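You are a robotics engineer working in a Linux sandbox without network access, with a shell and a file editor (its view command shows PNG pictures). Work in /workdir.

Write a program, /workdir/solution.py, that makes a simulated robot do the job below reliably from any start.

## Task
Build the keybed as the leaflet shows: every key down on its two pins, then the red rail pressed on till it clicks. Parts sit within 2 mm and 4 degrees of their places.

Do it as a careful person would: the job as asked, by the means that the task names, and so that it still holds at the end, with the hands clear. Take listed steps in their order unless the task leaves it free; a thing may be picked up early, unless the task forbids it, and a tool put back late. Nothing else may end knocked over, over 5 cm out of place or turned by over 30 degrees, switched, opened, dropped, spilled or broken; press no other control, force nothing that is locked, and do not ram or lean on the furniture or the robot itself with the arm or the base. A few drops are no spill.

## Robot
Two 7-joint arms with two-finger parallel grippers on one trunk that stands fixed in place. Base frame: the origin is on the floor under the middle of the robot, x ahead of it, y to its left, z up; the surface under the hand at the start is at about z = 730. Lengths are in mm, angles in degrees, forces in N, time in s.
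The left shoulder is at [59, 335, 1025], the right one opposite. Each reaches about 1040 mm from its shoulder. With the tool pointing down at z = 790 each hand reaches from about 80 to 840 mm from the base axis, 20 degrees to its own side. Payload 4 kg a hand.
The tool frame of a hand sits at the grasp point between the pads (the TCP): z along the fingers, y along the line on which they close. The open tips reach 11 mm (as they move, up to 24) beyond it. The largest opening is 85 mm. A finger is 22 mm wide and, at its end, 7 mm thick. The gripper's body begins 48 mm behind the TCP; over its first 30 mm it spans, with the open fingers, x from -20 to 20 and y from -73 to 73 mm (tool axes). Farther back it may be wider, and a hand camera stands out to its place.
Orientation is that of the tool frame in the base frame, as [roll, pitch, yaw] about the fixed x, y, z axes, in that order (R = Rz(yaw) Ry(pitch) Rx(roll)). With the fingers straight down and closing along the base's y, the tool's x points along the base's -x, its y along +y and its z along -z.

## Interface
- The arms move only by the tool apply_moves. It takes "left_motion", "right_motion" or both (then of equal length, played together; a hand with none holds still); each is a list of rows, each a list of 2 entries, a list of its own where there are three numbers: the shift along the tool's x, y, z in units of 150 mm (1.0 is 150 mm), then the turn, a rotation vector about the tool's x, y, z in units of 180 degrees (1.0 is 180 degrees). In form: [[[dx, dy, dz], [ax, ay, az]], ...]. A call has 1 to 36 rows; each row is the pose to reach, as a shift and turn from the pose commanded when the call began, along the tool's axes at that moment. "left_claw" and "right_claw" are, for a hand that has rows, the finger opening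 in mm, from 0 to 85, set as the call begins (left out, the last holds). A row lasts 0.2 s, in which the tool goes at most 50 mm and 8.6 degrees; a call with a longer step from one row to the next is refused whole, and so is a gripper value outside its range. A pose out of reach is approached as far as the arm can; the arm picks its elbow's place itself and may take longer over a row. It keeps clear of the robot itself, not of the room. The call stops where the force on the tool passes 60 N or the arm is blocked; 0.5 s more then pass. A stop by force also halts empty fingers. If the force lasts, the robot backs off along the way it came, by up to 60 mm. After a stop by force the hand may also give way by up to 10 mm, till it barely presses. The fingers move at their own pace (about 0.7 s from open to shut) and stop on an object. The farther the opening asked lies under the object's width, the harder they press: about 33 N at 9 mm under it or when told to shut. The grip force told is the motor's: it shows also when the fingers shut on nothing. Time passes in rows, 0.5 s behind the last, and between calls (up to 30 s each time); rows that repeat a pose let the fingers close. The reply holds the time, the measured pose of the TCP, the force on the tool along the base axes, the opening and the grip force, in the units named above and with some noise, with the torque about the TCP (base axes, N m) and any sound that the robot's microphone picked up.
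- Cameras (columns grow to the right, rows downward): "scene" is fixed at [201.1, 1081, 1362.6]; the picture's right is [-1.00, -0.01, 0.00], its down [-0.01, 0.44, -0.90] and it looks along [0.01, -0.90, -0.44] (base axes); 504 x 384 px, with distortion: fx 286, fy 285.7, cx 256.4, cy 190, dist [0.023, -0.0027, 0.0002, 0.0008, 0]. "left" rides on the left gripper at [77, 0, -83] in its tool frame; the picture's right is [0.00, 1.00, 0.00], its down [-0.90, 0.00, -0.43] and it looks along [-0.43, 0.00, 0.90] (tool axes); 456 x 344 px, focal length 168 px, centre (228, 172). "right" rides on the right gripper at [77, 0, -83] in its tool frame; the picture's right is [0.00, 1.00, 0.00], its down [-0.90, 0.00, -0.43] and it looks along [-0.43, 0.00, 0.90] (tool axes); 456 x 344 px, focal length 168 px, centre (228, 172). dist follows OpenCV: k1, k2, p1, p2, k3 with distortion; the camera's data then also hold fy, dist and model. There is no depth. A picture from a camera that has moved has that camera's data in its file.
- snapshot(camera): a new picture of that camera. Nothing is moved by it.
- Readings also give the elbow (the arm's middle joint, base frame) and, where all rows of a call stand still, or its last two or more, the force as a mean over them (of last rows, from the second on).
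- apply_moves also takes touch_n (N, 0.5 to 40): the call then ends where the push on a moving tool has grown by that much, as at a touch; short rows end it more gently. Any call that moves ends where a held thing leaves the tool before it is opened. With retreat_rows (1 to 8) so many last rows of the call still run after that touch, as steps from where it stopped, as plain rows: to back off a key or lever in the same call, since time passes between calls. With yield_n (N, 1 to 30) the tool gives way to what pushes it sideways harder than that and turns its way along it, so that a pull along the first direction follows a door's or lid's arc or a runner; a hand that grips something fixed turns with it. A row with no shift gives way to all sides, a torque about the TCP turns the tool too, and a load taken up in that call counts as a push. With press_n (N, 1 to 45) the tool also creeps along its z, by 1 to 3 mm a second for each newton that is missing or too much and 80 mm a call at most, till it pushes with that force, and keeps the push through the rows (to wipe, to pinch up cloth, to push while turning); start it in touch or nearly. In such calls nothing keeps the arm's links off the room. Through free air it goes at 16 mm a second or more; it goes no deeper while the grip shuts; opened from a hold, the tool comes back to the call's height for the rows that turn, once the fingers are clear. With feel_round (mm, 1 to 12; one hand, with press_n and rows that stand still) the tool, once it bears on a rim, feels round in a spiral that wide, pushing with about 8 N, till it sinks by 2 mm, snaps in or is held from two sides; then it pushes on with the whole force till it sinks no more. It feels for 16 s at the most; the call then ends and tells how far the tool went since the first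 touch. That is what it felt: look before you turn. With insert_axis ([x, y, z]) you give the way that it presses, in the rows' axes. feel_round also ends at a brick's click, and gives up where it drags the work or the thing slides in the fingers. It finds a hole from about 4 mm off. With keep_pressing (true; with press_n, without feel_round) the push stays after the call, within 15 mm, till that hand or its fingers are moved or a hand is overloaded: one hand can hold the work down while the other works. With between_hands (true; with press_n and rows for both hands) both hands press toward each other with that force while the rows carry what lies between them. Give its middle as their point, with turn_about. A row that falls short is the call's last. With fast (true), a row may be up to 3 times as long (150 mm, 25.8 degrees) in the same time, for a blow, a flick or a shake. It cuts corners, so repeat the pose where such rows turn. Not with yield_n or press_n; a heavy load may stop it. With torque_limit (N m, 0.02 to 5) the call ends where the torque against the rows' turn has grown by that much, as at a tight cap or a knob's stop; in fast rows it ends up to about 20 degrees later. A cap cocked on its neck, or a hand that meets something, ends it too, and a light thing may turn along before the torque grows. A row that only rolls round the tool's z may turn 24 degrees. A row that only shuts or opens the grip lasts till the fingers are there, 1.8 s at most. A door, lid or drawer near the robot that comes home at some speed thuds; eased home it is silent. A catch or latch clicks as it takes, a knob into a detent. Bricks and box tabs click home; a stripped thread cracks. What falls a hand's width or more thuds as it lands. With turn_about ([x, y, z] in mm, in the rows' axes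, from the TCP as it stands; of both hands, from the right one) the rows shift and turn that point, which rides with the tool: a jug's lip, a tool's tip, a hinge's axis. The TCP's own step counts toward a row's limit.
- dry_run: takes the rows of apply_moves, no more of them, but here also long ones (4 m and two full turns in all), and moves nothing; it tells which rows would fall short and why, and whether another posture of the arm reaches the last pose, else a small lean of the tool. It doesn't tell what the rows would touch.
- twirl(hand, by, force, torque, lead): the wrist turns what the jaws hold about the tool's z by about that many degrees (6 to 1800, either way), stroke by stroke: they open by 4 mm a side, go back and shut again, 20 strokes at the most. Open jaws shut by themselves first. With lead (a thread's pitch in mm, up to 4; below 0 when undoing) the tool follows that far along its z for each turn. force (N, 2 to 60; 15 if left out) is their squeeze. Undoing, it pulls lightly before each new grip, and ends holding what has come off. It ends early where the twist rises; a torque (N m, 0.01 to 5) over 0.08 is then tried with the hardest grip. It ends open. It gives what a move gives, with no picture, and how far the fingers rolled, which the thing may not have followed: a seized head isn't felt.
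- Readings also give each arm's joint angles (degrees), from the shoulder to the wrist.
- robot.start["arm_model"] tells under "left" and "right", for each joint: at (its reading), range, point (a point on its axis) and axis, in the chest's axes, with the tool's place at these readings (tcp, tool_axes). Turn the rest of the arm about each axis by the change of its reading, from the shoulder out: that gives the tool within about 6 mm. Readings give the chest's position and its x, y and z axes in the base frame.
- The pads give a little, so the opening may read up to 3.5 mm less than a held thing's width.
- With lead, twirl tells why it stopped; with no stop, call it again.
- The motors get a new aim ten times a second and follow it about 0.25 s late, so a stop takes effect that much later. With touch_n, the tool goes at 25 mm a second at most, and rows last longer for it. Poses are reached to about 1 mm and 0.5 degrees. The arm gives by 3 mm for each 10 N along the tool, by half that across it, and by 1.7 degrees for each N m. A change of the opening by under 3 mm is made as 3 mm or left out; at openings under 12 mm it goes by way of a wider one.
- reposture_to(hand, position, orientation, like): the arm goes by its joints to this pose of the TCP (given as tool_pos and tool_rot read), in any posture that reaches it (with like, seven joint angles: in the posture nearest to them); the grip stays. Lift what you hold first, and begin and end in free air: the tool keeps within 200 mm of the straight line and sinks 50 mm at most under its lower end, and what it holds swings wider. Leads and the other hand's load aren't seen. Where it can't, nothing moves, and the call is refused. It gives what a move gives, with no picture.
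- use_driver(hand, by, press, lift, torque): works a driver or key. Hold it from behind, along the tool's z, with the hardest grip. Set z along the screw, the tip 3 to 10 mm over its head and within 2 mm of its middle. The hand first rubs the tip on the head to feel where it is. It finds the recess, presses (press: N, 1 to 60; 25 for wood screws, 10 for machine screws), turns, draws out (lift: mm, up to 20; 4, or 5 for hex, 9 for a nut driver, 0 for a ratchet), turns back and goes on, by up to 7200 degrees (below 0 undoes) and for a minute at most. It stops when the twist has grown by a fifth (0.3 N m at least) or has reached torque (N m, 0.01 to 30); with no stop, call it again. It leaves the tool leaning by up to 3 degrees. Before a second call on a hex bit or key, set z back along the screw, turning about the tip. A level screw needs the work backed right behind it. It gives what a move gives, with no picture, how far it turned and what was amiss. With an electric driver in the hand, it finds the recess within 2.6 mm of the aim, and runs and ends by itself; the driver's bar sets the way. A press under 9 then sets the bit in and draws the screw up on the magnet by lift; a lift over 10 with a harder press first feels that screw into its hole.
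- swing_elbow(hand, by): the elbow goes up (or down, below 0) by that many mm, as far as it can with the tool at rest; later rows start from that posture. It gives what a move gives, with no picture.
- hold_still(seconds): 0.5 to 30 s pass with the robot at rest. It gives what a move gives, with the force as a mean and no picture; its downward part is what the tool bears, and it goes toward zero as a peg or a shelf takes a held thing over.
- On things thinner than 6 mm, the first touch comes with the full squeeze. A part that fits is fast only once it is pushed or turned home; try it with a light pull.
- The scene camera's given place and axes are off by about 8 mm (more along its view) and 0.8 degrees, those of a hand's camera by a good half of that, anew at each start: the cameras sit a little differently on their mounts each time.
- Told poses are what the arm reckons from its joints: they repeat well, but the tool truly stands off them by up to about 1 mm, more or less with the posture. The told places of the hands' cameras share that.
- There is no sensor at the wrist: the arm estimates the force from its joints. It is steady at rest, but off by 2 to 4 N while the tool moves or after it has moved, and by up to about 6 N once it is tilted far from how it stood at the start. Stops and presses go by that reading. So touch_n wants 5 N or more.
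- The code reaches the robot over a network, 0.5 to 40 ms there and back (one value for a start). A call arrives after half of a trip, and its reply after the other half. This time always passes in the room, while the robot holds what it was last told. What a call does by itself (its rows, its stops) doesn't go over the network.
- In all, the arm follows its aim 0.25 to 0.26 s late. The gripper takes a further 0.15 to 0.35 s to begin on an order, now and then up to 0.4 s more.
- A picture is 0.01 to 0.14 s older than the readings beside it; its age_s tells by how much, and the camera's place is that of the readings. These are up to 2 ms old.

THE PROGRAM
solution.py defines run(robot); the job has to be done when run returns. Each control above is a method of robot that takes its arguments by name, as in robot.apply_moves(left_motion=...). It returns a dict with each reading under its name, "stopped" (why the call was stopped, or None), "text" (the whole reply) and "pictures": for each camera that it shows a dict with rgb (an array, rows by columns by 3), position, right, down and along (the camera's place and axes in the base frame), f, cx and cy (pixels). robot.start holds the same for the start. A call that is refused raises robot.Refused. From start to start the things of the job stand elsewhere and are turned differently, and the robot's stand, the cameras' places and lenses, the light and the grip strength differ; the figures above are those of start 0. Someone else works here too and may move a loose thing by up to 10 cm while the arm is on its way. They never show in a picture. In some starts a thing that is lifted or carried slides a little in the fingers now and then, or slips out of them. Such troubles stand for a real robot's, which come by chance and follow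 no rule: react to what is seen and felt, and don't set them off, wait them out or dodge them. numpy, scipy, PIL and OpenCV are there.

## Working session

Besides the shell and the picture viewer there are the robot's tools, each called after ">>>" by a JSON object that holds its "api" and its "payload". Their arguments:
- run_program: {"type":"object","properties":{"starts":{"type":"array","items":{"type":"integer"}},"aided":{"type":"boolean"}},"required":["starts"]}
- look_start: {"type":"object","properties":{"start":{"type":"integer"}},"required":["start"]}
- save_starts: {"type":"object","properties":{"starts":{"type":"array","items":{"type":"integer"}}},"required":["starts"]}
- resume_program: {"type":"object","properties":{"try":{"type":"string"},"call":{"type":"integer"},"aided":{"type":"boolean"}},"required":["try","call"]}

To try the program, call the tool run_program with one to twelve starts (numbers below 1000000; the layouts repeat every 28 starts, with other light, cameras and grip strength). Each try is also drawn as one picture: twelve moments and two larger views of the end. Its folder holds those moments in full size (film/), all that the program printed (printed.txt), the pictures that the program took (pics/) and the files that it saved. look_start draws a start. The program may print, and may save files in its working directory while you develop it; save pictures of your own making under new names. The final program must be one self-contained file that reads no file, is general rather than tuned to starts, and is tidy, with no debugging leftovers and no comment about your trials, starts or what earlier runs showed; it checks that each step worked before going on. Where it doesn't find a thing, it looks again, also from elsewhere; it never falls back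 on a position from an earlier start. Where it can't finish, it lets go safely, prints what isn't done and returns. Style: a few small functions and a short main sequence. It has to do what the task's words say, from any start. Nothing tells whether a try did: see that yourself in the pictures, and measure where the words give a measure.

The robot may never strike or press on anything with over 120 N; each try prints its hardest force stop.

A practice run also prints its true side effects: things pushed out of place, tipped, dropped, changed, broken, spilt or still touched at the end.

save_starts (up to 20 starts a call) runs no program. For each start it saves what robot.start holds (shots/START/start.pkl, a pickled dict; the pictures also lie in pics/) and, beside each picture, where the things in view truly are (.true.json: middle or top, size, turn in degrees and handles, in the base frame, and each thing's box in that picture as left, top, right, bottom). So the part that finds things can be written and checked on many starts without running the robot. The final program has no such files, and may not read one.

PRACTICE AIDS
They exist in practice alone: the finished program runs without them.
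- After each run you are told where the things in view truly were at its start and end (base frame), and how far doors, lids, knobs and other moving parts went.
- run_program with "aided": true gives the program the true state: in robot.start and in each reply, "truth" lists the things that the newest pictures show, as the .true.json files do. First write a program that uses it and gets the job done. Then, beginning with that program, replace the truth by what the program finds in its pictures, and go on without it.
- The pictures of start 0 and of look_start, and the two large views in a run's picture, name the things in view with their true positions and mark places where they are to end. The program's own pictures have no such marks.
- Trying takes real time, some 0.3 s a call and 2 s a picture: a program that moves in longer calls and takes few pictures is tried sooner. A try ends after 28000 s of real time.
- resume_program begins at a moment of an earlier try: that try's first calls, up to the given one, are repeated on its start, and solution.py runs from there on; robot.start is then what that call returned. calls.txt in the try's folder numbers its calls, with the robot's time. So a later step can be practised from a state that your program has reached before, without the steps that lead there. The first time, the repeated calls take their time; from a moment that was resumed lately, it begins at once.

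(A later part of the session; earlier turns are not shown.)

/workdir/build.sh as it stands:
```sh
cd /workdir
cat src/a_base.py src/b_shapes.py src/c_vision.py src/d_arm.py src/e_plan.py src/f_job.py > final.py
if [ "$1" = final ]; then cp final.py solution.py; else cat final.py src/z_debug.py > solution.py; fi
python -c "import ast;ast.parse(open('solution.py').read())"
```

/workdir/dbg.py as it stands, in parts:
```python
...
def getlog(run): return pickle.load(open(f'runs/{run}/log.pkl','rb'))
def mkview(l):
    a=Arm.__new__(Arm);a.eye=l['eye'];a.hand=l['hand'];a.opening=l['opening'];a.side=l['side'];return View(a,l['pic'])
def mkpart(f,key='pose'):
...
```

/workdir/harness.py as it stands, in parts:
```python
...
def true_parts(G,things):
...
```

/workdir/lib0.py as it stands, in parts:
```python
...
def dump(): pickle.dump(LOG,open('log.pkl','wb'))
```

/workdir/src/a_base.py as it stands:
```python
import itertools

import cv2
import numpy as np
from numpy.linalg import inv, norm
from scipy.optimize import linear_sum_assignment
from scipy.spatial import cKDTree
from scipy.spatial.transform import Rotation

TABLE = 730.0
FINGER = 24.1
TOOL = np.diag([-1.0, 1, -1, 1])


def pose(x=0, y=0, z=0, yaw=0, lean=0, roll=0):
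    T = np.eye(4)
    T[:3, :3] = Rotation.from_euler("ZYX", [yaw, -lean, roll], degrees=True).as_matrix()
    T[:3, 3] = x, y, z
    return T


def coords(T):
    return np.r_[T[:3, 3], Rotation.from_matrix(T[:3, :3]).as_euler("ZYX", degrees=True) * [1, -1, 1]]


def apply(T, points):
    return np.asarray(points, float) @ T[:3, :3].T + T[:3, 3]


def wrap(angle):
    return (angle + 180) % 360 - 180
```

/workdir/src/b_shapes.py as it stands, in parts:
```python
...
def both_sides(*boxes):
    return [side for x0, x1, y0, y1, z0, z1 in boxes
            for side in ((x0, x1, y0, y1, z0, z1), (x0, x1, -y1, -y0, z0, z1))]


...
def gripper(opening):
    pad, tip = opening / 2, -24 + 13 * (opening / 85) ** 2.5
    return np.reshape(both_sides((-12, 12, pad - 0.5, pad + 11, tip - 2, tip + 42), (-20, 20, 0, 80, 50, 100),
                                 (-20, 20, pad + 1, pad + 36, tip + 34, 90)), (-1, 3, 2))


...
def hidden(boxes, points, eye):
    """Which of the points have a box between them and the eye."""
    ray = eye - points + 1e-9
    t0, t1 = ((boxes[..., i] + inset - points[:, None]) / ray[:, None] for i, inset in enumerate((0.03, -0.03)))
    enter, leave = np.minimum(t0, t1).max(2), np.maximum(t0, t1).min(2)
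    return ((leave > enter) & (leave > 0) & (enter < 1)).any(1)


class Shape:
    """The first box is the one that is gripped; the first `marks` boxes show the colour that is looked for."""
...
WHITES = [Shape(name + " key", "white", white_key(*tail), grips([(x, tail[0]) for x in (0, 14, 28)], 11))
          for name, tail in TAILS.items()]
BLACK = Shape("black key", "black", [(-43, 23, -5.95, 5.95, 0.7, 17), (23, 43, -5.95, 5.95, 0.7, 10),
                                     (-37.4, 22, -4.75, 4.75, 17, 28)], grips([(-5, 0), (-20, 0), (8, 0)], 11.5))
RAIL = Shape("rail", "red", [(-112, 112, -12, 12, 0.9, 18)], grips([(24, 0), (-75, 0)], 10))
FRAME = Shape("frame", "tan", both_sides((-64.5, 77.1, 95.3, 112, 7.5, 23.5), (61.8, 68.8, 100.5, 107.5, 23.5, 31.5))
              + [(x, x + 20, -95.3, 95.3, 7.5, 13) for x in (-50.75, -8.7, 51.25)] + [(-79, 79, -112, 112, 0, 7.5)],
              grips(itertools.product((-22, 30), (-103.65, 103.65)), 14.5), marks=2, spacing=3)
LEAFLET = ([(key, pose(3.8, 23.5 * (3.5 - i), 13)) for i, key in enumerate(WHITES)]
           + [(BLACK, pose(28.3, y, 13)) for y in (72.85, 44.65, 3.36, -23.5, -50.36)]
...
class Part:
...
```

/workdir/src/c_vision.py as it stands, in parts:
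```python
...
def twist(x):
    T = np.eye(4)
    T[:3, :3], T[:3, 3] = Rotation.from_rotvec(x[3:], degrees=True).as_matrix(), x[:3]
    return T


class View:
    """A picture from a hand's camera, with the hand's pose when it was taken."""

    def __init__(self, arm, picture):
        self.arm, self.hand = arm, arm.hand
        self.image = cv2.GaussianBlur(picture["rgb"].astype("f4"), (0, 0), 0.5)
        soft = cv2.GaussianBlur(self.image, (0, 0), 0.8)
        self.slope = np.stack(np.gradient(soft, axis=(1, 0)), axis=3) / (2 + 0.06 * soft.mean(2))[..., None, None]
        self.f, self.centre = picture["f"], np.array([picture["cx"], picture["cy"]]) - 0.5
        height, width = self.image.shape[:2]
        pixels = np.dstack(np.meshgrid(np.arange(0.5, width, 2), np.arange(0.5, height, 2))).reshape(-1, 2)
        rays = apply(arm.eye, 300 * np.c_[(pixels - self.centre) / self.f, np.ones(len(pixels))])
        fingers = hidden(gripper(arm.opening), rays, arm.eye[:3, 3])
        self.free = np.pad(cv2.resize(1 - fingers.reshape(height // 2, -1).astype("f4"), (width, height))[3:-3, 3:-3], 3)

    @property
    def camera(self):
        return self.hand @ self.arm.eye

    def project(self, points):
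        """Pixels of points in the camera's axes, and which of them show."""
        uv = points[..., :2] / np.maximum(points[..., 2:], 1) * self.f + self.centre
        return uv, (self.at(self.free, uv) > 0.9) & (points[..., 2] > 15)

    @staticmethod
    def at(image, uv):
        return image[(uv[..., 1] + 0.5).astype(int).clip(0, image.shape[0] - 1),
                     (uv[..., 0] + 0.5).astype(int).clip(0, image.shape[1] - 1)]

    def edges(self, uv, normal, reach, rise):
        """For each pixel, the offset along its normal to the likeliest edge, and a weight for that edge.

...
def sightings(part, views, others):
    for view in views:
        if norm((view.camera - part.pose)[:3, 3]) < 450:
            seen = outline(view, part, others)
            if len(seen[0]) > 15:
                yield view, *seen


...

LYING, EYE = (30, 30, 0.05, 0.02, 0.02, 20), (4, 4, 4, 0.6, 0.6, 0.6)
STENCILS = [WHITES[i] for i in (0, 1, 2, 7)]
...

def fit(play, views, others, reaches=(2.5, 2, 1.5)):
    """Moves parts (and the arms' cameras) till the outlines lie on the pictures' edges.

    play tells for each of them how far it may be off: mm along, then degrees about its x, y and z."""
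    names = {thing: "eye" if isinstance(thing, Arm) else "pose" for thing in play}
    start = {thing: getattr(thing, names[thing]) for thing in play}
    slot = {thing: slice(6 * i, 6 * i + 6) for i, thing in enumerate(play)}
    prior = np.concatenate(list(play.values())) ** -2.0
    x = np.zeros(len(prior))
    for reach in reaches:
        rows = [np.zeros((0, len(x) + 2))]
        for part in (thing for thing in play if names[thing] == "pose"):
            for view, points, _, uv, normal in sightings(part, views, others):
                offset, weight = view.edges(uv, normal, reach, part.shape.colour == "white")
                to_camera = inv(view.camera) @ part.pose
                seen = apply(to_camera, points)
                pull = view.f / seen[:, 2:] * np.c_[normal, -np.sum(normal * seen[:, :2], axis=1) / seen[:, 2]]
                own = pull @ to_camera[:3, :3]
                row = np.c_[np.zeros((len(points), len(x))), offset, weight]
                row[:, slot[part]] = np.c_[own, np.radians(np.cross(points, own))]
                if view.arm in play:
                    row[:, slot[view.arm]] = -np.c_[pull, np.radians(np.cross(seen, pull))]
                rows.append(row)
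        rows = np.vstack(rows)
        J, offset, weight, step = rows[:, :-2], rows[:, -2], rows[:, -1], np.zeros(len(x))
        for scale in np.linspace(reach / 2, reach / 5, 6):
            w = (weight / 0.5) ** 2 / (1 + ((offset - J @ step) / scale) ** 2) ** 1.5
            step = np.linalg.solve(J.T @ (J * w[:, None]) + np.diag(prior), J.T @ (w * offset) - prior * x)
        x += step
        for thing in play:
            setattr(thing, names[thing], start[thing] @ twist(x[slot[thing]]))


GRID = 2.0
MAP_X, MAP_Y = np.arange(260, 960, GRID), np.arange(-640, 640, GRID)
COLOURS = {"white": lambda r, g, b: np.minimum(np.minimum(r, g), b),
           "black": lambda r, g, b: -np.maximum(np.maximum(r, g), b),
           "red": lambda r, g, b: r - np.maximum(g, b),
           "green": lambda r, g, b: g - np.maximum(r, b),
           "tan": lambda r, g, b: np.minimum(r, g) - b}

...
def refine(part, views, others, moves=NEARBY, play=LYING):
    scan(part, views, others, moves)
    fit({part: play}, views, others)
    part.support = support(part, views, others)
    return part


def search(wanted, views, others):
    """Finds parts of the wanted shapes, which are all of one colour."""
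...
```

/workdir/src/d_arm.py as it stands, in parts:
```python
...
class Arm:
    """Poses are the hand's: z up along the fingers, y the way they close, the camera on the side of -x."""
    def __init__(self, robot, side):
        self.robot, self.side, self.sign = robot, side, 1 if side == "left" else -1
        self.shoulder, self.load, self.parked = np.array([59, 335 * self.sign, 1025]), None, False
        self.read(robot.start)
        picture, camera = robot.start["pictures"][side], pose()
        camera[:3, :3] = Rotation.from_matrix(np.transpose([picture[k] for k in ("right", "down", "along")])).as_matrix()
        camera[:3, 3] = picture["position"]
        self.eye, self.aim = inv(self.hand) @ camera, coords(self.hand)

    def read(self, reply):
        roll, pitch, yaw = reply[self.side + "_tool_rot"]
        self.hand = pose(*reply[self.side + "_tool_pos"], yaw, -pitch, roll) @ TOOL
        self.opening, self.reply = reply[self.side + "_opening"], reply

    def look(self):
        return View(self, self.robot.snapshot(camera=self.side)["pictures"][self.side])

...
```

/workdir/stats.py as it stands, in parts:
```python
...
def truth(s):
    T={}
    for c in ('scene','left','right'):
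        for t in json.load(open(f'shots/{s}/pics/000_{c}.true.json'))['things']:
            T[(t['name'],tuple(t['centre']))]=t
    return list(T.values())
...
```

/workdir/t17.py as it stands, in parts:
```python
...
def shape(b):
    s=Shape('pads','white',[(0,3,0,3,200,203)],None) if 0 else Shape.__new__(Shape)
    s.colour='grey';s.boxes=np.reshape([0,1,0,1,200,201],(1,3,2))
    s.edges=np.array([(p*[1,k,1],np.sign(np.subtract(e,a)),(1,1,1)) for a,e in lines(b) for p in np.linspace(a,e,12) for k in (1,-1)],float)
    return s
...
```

View /workdir/v/a.png

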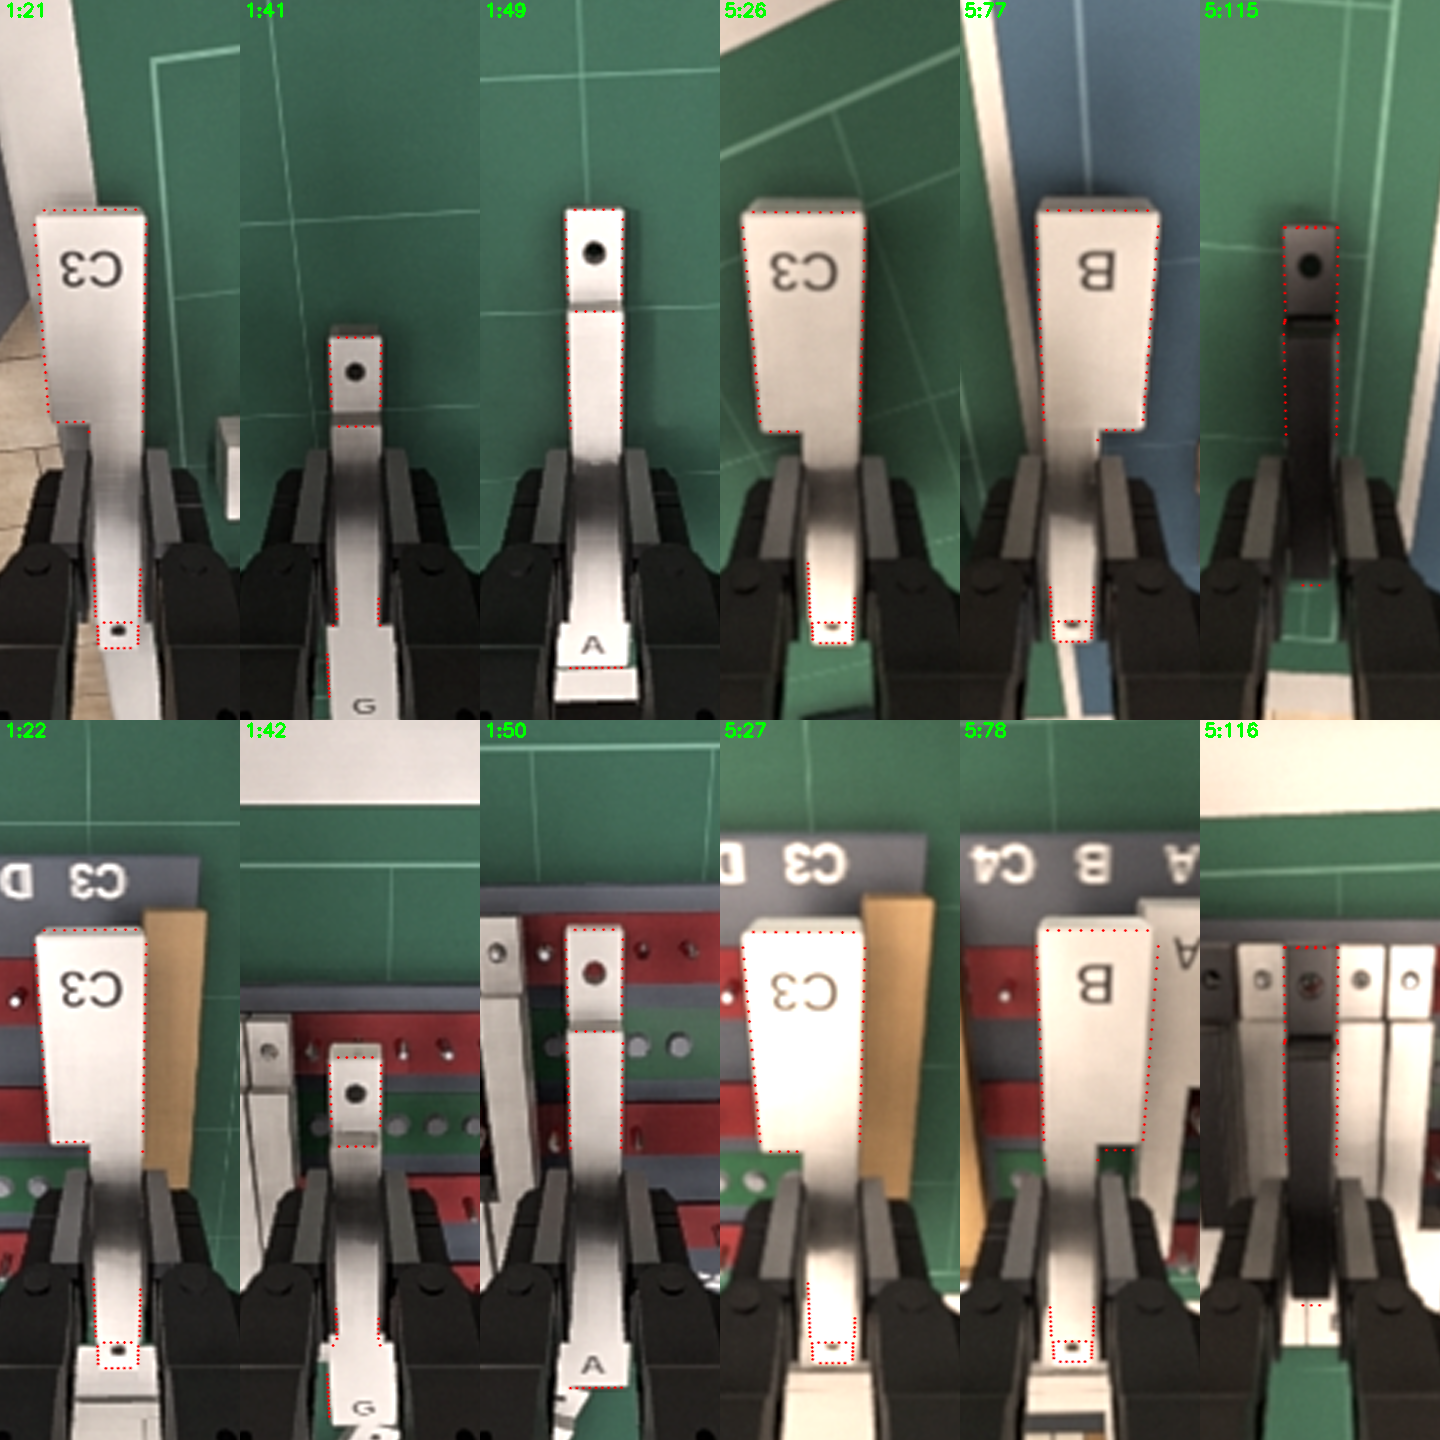

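```bash
cd /workdir; cp -r src old/src2; python - <<'E'
s=open('src/c_vision.py').read()
i=s.index('class View');j=s.index('    def project')
s=s[:i]+'''class View:
    """A picture from a hand's camera. The mount's pose is that of the hand in the camera's axes."""

    def __init__(self, picture, mount, hand, opening):
        self.picture, self.mount, self.hand, self.opening = picture, mount, hand, opening
        self.image = cv2.GaussianBlur(picture["rgb"].astype("f4"), (0, 0), 0.5)
        soft = cv2.GaussianBlur(self.image, (0, 0), 0.8)
        self.slope = np.stack(np.gradient(soft, axis=(1, 0)), axis=3) / (2 + 0.06 * soft.mean(2))[..., None, None]
        self.f, self.centre = picture["f"], np.array([picture["cx"], picture["cy"]]) - 0.5

    @property
    def camera(self):
        return self.hand @ inv(self.mount.pose)

    @functools.cached_property
    def free(self):
        """1 in the pixels that the gripper does not cover."""
        (height, width), eye = self.image.shape[:2], inv(self.mount.pose)
        pixels = np.dstack(np.meshgrid(np.arange(0.5, width, 2), np.arange(0.5, height, 2))).reshape(-1, 2)
        rays = apply(eye, 300 * np.c_[(pixels - self.centre) / self.f, np.ones(len(pixels))])
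        covered = hidden(gripper(self.opening), rays, eye[:3, 3]).reshape(height // 2, -1)
        return np.pad(cv2.resize(1 - covered.astype("f4"), (width, height))[3:-3, 3:-3], 3)

'''+s[j:]
i=s.index('def fit(');j=s.index('GRID = 2.0')
s=s[:i]+'''def fit(play, views, others, reaches=(2.5, 2, 1.5)):
    """Moves parts (and the cameras' mounts) till the outlines lie on the pictures' edges.

    play tells for each of them how far it may be off: mm along, then degrees about its x, y and z."""
    start = {part: part.pose for part in play}
    slot = {part: slice(6 * i, 6 * i + 6) for i, part in enumerate(play)}
    prior = np.concatenate(list(play.values())) ** -2.0
    x = np.zeros(len(prior))
    for reach in reaches:
        rows = [np.zeros((0, len(x) + 2))]
        for part in (part for part in play if part.shape):
            for view, points, _, uv, normal in sightings(part, views, others):
                offset, weight = view.edges(uv, normal, reach, part.shape.colour == "white")
                to_camera = inv(view.camera) @ part.pose
                seen = apply(to_camera, points)
                pull = view.f / seen[:, 2:] * np.c_[normal, -np.sum(normal * seen[:, :2], axis=1) / seen[:, 2]]
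                rows.append(np.c_[np.zeros((len(points), len(x))), offset, weight])
                for moved, axes in ((part, to_camera), (view.mount, view.mount.pose)):
                    if moved in play:
                        own = pull @ axes[:3, :3]
                        rows[-1][:, slot[moved]] = np.c_[own, np.radians(np.cross(apply(inv(axes), seen), own))]
        rows = np.vstack(rows)
        J, offset, weight, step = rows[:, :-2], rows[:, -2], rows[:, -1], np.zeros(len(x))
        for scale in np.linspace(reach / 2, reach / 5, 6):
            w = (weight / 0.5) ** 2 / (1 + ((offset - J @ step) / scale) ** 2) ** 1.5
            step = np.linalg.solve(J.T @ (J * w[:, None]) + np.diag(prior), J.T @ (w * offset) - prior * x)
        x += step
        for part in play:
            part.pose = start[part] @ twist(x[slot[part]])


def find_pads(views):
    """Corrects the place of a hand's camera by where the open fingers show in its pictures."""
    mount, pads = views[0].mount, Part(PADS, pose())
    view = View({**views[0].picture, "rgb": np.median([view.picture["rgb"] for view in views], axis=0)}, mount, pose(), 85)
    view.free = np.ones(view.image.shape[:2])
    shifts = np.array([pose(*shift) for shift in itertools.product(np.arange(-18, 19, 1.5), repeat=3)])
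    mount.pose = mount.pose @ refine(pads, [view], [], shifts, (9, 9, 9, 0.01, 0.01, 0.01)).pose


'''+s[j:]
s=s.replace("LYING, EYE = (30, 30, 0.05, 0.02, 0.02, 20), (4, 4, 4, 0.6, 0.6, 0.6)","LYING, MOUNTED = (30, 30, 0.05, 0.02, 0.02, 20), (0.01, 0.01, 0.01, 0.6, 0.6, 0.6)")
open('src/c_vision.py','w').write(s)
s=open('src/a_base.py').read()
s=s.replace("import itertools","import functools\nimport itertools")
open('src/a_base.py','w').write(s)
s=open('src/b_shapes.py').read()
s=s.replace('''LEAFLET = (''','''PADS = Shape("open fingers", "grey", both_sides((-10, 10, 45, 48, -5, 25)), None)
PADS.edges = np.array([(point * [1, side, 1], np.sign(np.subtract(end, start)), (1, 1, 1)) for start, end in (
    ((-8, 42.5, -10.2), (8, 42.5, -10.2)), ((10.4, 42.5, -6), (10.4, 42.5, 22)), ((-11, 44.07, -6), (-11, 44.07, 22)),
    ((-11, 49.36, 6), (-11, 49.36, 22)), ((-11, 45, 26.7), (-11, 48.5, 26.7)))
    for point in np.linspace(start, end, 12) for side in (1, -1)])
LEAFLET = (''')
open('src/b_shapes.py','w').write(s)
s=open('src/d_arm.py').read()
s=s.replace("self.eye, self.aim = inv(self.hand) @ camera, coords(self.hand)","self.mount, self.aim = Part(None, inv(camera) @ self.hand), coords(self.hand)")
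s=s.replace('return View(self, self.robot.snapshot(camera=self.side)["pictures"][self.side])','return View(self.robot.snapshot(camera=self.side)["pictures"][self.side], self.mount, self.hand, self.opening)')
open('src/d_arm.py','w').write(s)
s=open('dbg.py').read()
s=s.replace('''def mkview(l):
    a=Arm.__new__(Arm);a.eye=l['eye'];a.hand=l['hand'];a.opening=l['opening'];a.side=l['side'];return View(a,l['pic'])''','''def mkview(l,mount=None): return View(l['pic'],mount or Part(None,inv(l['eye'])),l['hand'],l['opening'])
def survey_views(L,first=0,n=20):
    M={}
    for l in L[first:first+n]: M.setdefault(l['side'],Part(None,inv(l['eye'])))
    return [mkview(l,M[l['side']]) for l in L[first:first+n]],M''')
open('dbg.py','w').write(s)
E
cat > t19.py <<'E'
from dbg import *
for s in (1,2,3,5,7,10,14,19,21,27)[int(sys.argv[1])::2]:
    run=f'012_start{s}';L=getlog(run);V,M=survey_views(L);P=true_parts(G,truth(s));t=time.time()
    for m in M.values(): find_pads([v for v in V if v.mount is m])
    mounts=dict.fromkeys(M.values(),MOUNTED)
    found=search([FRAME],V,[]);s0=found[0].support
    fit({found[0]:LYING,**mounts},V,found,(4,3,2,2));r0=[m.pose for m in M.values()]
    for w in ([RAIL],WHITES,[BLACK]*5): found+=search(w,V,found)
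    fit({**dict.fromkeys(found,LYING),**mounts},V,found)
    bad=[p.shape.name for p in P if not any(q.shape is p.shape and norm((p.pose-q.pose)[:2,3])<3 and abs(wrap((coords(p.pose)[3]-coords(q.pose)[3])*(1+(p.shape is RAIL))))<4 for q in found)]
    print(s,f'{time.time()-t:.0f}s',round(s0,2),[int(100*p.support) for p in found],bad,[coords(inv(a)@m.pose).round(2).tolist() for a,m in zip(r0,M.values())],flush=True)
    pickle.dump({k:m.pose for k,m in M.items()},open(f'runs/{run}/mount.pkl','wb'))
E
(python t19.py 0 > a0.txt 2>&1 & python t19.py 1 > a1.txt 2>&1; wait); sort -n a0.txt a1.txt
```

```text
1 41s 0.52 [52, 65, 70, 69, 65, 70, 66, 66, 68, 55, 62, 54, 51, 51, 48] [] [[-0.0, 0.0, 0.01, 0.02, 0.02, 0.05], [-0.0, -0.01, 0.03, -0.02, 0.0, -0.04]]
2 41s 0.48 [48, 67, 71, 71, 73, 60, 61, 58, 66, 68, 59, 58, 56, 55, 53] [] [[0.0, 0.0, -0.02, -0.0, -0.02, 0.03], [0.01, 0.0, 0.02, -0.01, -0.02, 0.02]]
3 35s 0.46 [46, 68, 68, 67, 67, 66, 67, 63, 71, 60, 54, 54, 51, 46, 40] [] [[0.0, 0.01, -0.0, -0.1, 0.03, 0.02], [0.0, -0.01, 0.01, 0.03, -0.01, -0.01]]
5 36s 0.4 [40, 51, 67, 64, 65, 69, 61, 62, 59, 62, 57, 57, 54, 50, 45] [] [[-0.0, 0.0, 0.0, 0.03, 0.08, 0.04], [-0.0, 0.0, 0.01, 0.03, -0.02, -0.02]]
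7 36s 0.38 [38, 62, 68, 67, 65, 65, 64, 68, 58, 62, 49, 47, 45, 41, 41] [] [[-0.0, -0.0, -0.0, 0.02, -0.04, 0.0], [0.0, -0.0, 0.02, 0.08, -0.01, -0.03]]
10 38s 0.35 [34, 55, 66, 65, 64, 62, 63, 63, 65, 61, 57, 53, 53, 51, 41] [] [[-0.0, 0.0, -0.0, -0.03, 0.0, 0.03], [-0.0, -0.01, 0.02, 0.03, 0.01, -0.04]]
14 34s 0.55 [55, 58, 68, 67, 66, 65, 65, 69, 62, 51, 51, 46, 42, 41, 40] [] [[-0.0, -0.0, 0.0, 0.05, 0.02, -0.0], [-0.01, 0.0, -0.01, 0.02, 0.03, -0.02]]
19 36s 0.33 [32, 53, 67, 65, 63, 65, 63, 61, 65, 63, 59, 56, 56, 53, 48] [] [[0.0, -0.0, 0.0, -0.08, 0.02, 0.06], [0.0, 0.0, 0.01, 0.03, 0.02, 0.0]]
21 37s 0.42 [41, 57, 63, 65, 54, 54, 52, 51, 49, 52, 50, 50, 48, 46, 40] [] [[0.0, 0.0, -0.02, -0.26, 0.08, 0.09], [-0.0, -0.0, -0.03, 0.03, 0.09, -0.01]]
27 34s 0.32 [31, 62, 67, 65, 68, 56, 52, 50, 48, 41, 54, 38, 33, 32, 31] [] [[0.0, -0.0, 0.02, 0.16, 0.57, 0.09], [-0.01, -0.01, 0.02, -0.04, -0.04, 0.07]]
```

```bash
cd /workdir/src; ls -la . ..; cat build.sh; cat a_base.py b_shapes.py
```

```text
.:
total 72
drwxr-xr-x 2 agent agent  4096 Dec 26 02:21 .
drwxr-xr-x 9 agent agent  4096 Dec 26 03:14 ..
-rw-r--r-- 1 agent agent   745 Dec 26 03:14 a_base.py
-rw-r--r-- 1 agent agent  5713 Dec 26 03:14 b_shapes.py
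-rw-r--r-- 1 agent agent 13559 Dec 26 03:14 c_vision.py
-rw-r--r-- 1 agent agent  2170 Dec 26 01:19 collect.py
-rw-r--r-- 1 agent agent  5838 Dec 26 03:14 d_arm.py
-rw-r--r-- 1 agent agent  6913 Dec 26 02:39 e_plan.py
-rw-r--r-- 1 agent agent  7789 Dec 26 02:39 f_job.py
-rw-r--r-- 1 agent agent    16 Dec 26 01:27 stub.py
-rw-r--r-- 1 agent agent  3453 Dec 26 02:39 z_debug.py

..:
total 154732
drwxr-xr-x  9 agent agent      4096 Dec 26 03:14 .
drwxr-xr-x 22 root  root       4096 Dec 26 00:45 ..
-rw-r--r--  1 agent agent       910 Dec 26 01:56 a.txt
-rw-r--r--  1 agent agent       768 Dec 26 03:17 a0.txt
-rw-r--r--  1 agent agent       762 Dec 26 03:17 a1.txt
-rw-r--r--  1 agent agent       276 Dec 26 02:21 build.sh
-rw-r--r--  1 agent agent      1651 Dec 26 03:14 dbg.py
-rw-r--r--  1 agent agent     39394 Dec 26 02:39 final.py
-rw-r--r--  1 agent agent      2722 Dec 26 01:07 fitframe.py
-rw-r--r--  1 agent agent      3621 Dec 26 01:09 fitkeys.py
-rw-r--r--  1 agent agent      5361 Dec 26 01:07 framefit.pkl
-rw-r--r--  1 agent agent      3862 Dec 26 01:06 geo.py
-rw-r--r--  1 agent agent      1883 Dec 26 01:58 harness.py
-rw-r--r--  1 agent agent     13394 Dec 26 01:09 keyfit.pkl
-rw-r--r--  1 agent agent      1091 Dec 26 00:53 lay.py
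-rw-r--r--  1 agent agent      1960 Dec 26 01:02 lib0.py
-rw-r--r--  1 agent agent       707 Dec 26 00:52 mont.py
drwxr-xr-x  3 agent agent      4096 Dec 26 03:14 old
-rw-r--r--  1 agent agent       915 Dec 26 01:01 ortho.py
-rw-r--r--  1 agent agent 158150594 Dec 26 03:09 pads.pkl
drwxr-xr-x  2 agent agent      4096 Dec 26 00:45 pics
-rw-r--r--  1 agent agent       864 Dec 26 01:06 rect.py
-rw-r--r--  1 agent agent       892 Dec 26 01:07 rect2.py
drwxr-xr-x 32 agent agent      4096 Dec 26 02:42 runs
drwxr-xr-x 30 agent agent      4096 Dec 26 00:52 shots
-rw-r--r--  1 agent agent     42847 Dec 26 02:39 solution.py
drwxr-xr-x  2 agent agent      4096 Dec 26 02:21 src
drwxr-xr-x  3 agent agent      4096 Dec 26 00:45 start0
-rw-r--r--  1 agent agent       921 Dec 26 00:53 stats.py
-rw-r--r--  1 agent agent      1128 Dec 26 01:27 t1.py
-rw-r--r--  1 agent agent      1154 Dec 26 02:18 t10.py
-rw-r--r--  1 agent agent       598 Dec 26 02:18 t11.py
-rw-r--r--  1 agent agent       807 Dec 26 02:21 t12.py
-rw-r--r--  1 agent agent       847 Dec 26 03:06 t13.py
-rw-r--r--  1 agent agent       963 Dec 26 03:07 t14.py
-rw-r--r--  1 agent agent       718 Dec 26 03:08 t15.py
-rw-r--r--  1 agent agent       841 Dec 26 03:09 t16.py
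-rw-r--r--  1 agent agent      1959 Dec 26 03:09 t17.py
-rw-r--r--  1 agent agent       640 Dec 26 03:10 t18.py
-rw-r--r--  1 agent agent       990 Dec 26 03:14 t19.py
-rw-r--r--  1 agent agent      1288 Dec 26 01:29 t2.py
-rw-r--r--  1 agent agent      1538 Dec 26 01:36 t3.py
-rw-r--r--  1 agent agent      2336 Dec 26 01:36 t4.py
-rw-r--r--  1 agent agent      1340 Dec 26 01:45 t5.py
-rw-r--r--  1 agent agent       714 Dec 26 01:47 t6.py
-rw-r--r--  1 agent agent      1278 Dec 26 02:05 t7.py
-rw-r--r--  1 agent agent      1397 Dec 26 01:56 t8.py
-rw-r--r--  1 agent agent       395 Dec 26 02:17 t9.py
-rw-r--r--  1 agent agent       332 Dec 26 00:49 up.py
drwxr-xr-x  2 agent agent      4096 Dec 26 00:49 v
import functools
import itertools

import cv2
import numpy as np
from numpy.linalg import inv, norm
from scipy.optimize import linear_sum_assignment
from scipy.spatial import cKDTree
from scipy.spatial.transform import Rotation

TABLE = 730.0
FINGER = 24.1
TOOL = np.diag([-1.0, 1, -1, 1])


def pose(x=0, y=0, z=0, yaw=0, lean=0, roll=0):
    T = np.eye(4)
    T[:3, :3] = Rotation.from_euler("ZYX", [yaw, -lean, roll], degrees=True).as_matrix()
    T[:3, 3] = x, y, z
    return T


def coords(T):
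    return np.r_[T[:3, 3], Rotation.from_matrix(T[:3, :3]).as_euler("ZYX", degrees=True) * [1, -1, 1]]


def apply(T, points):
    return np.asarray(points, float) @ T[:3, :3].T + T[:3, 3]


def wrap(angle):
    return (angle + 180) % 360 - 180


# ---------------------------------------------------------------- shapes
# A shape is a list of boxes (x0, x1, y0, y1, z0, z1) in mm: x from front to back, y to the left, z up.

def both_sides(*boxes):
    return [side for x0, x1, y0, y1, z0, z1 in boxes
            for side in ((x0, x1, y0, y1, z0, z1), (x0, x1, -y1, -y0, z0, z1))]


def white_key(offset, width):
    y0, y1 = offset - width / 2, offset + width / 2
    return [(-20, 47.5, y0, y1, 0, 17), (-67.5, -20, -11.15, 11.15, 0, 17), (47.5, 67.5, y0, y1, 0, 10)]


def gripper(opening):
    pad, tip = opening / 2, -24 + 13 * (opening / 85) ** 2.5
    return np.reshape(both_sides((-12, 12, pad - 0.5, pad + 11, tip - 2, tip + 42), (-20, 20, 0, 80, 50, 100),
                                 (-20, 20, pad + 1, pad + 36, tip + 34, 90)), (-1, 3, 2))


def fingertips(hand):
    """The height of the nearly shut fingers' lowest corner."""
    return apply(hand, [(-11, 0, -FINGER), (11, 0, -FINGER)])[:, 2].min()


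def grips(places, height):
    """Hand poses in a part's axes, with the fingertips at these places and down to this height."""
    return np.array([pose(x, y, height + 11 * np.sin(np.radians(abs(lean))), yaw, lean) @ pose(z=FINGER)
                     for x, y in places for yaw in (0, 180) for lean in range(-30, 31, 5)])


def outer_edges(boxes, spacing):
    """Points along a shape's outer edges: the point, the edge's direction and the way into the shape."""
    found = []
    for box, axis, inward in itertools.product(boxes, range(3), itertools.product((1, -1), repeat=2)):
        along, inward = np.eye(3)[axis], np.insert(inward, axis, 0)
        middle = box.mean(1) - inward * np.ptp(box, axis=1) / 2
        count = int((np.ptp(box[axis]) - 2) / spacing)
        line = middle + np.outer(np.arange(count) - (count - 1) / 2, spacing * along)
        filled = sum(distance(boxes, line + np.insert(nudge, axis, 0)) < 0
                     for nudge in itertools.product((-0.05, 0.05), repeat=2))
        found += [(point, along, inward) for point in line[filled == 1]]
    return np.array(found)


def distance(boxes, points):
    """From each point to the nearest box; below zero inside one."""
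    out = np.maximum(boxes[..., 0] - points[:, None], points[:, None] - boxes[..., 1])
    return (norm(np.maximum(out, 0), axis=2) + np.minimum(out.max(2), 0)).min(1)


def hidden(boxes, points, eye):
    """Which of the points have a box between them and the eye."""
    ray = eye - points + 1e-9
    t0, t1 = ((boxes[..., i] + inset - points[:, None]) / ray[:, None] for i, inset in enumerate((0.03, -0.03)))
    enter, leave = np.minimum(t0, t1).max(2), np.maximum(t0, t1).min(2)
    return ((leave > enter) & (leave > 0) & (enter < 1)).any(1)


class Shape:
    """The first box is the one that is gripped; the first `marks` boxes show the colour that is looked for."""

    def __init__(self, name, colour, boxes, grips, marks=3, spacing=2.0):
        self.name, self.colour, self.grips = name, colour, grips
        self.boxes = np.reshape(boxes, (-1, 3, 2)).astype(float)
        self.marks = self.boxes[:marks]
        self.edges = outer_edges(self.boxes, spacing)
        self.edges = self.edges[self.edges[:, 0, 2] > {"white": 9, "tan": 9}.get(colour, 0)]
        if colour == "white":
            self.edges = self.edges[self.edges[:, 2, 2] < 0]
        grid = np.mgrid[-114:115:3, -114:115:3, 5:6].reshape(3, -1).T
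        self.footprint = np.vstack([grid[distance(self.boxes, grid) < 0], self.edges[:, 0]])
        self.radius, self.top = norm(self.footprint[:, :2], axis=1).max(), self.boxes[0, 2, 1]
        self.width = np.ptp(self.boxes[0, 1])


TAILS = {"C3": (4.7, 12.9), "D": (0, 12.9), "E": (-4.7, 12.9), "F": (5.04, 12.23),
         "G": (1.68, 12.23), "A": (-1.68, 12.23), "B": (-5.04, 12.23), "C4": (0, 22.3)}
WHITES = [Shape(name + " key", "white", white_key(*tail), grips([(x, tail[0]) for x in (0, 14, 28)], 11))
          for name, tail in TAILS.items()]
BLACK = Shape("black key", "black", [(-43, 23, -5.95, 5.95, 0.7, 17), (23, 43, -5.95, 5.95, 0.7, 10),
                                     (-37.4, 22, -4.75, 4.75, 17, 28)], grips([(-5, 0), (-20, 0), (8, 0)], 11.5))
RAIL = Shape("rail", "red", [(-112, 112, -12, 12, 0.9, 18)], grips([(24, 0), (-75, 0)], 10))
FRAME = Shape("frame", "tan", both_sides((-64.5, 77.1, 95.3, 112, 7.5, 23.5), (61.8, 68.8, 100.5, 107.5, 23.5, 31.5))
              + [(x, x + 20, -95.3, 95.3, 7.5, 13) for x in (-50.75, -8.7, 51.25)] + [(-79, 79, -112, 112, 0, 7.5)],
              grips(itertools.product((-22, 30), (-103.65, 103.65)), 14.5), marks=2, spacing=3)
PADS = Shape("open fingers", "grey", both_sides((-10, 10, 45, 48, -5, 25)), None)
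PADS.edges = np.array([(point * [1, side, 1], np.sign(np.subtract(end, start)), (1, 1, 1)) for start, end in (
    ((-8, 42.5, -10.2), (8, 42.5, -10.2)), ((10.4, 42.5, -6), (10.4, 42.5, 22)), ((-11, 44.07, -6), (-11, 44.07, 22)),
    ((-11, 49.36, 6), (-11, 49.36, 22)), ((-11, 45, 26.7), (-11, 48.5, 26.7)))
    for point in np.linspace(start, end, 12) for side in (1, -1)])
LEAFLET = ([(key, pose(3.8, 23.5 * (3.5 - i), 13)) for i, key in enumerate(WHITES)]
           + [(BLACK, pose(28.3, y, 13)) for y in (72.85, 44.65, 3.36, -23.5, -50.36)]
           + [(RAIL, pose(65.3, 0, 23.5, 90))])


def carrying(frame, shape, seat):
    """The frame's shape with one more part on it."""
    corners = apply(seat, shape.boxes.transpose(0, 2, 1))
    return Shape(frame.name, frame.colour, np.vstack([frame.boxes, np.sort(corners, axis=1).transpose(0, 2, 1)]),
                 frame.grips, marks=2, spacing=3)


class Part:
    def __init__(self, shape, place):
        self.shape, self.pose, self.support = shape, place, 0cat: build.sh: No such file or directory
```

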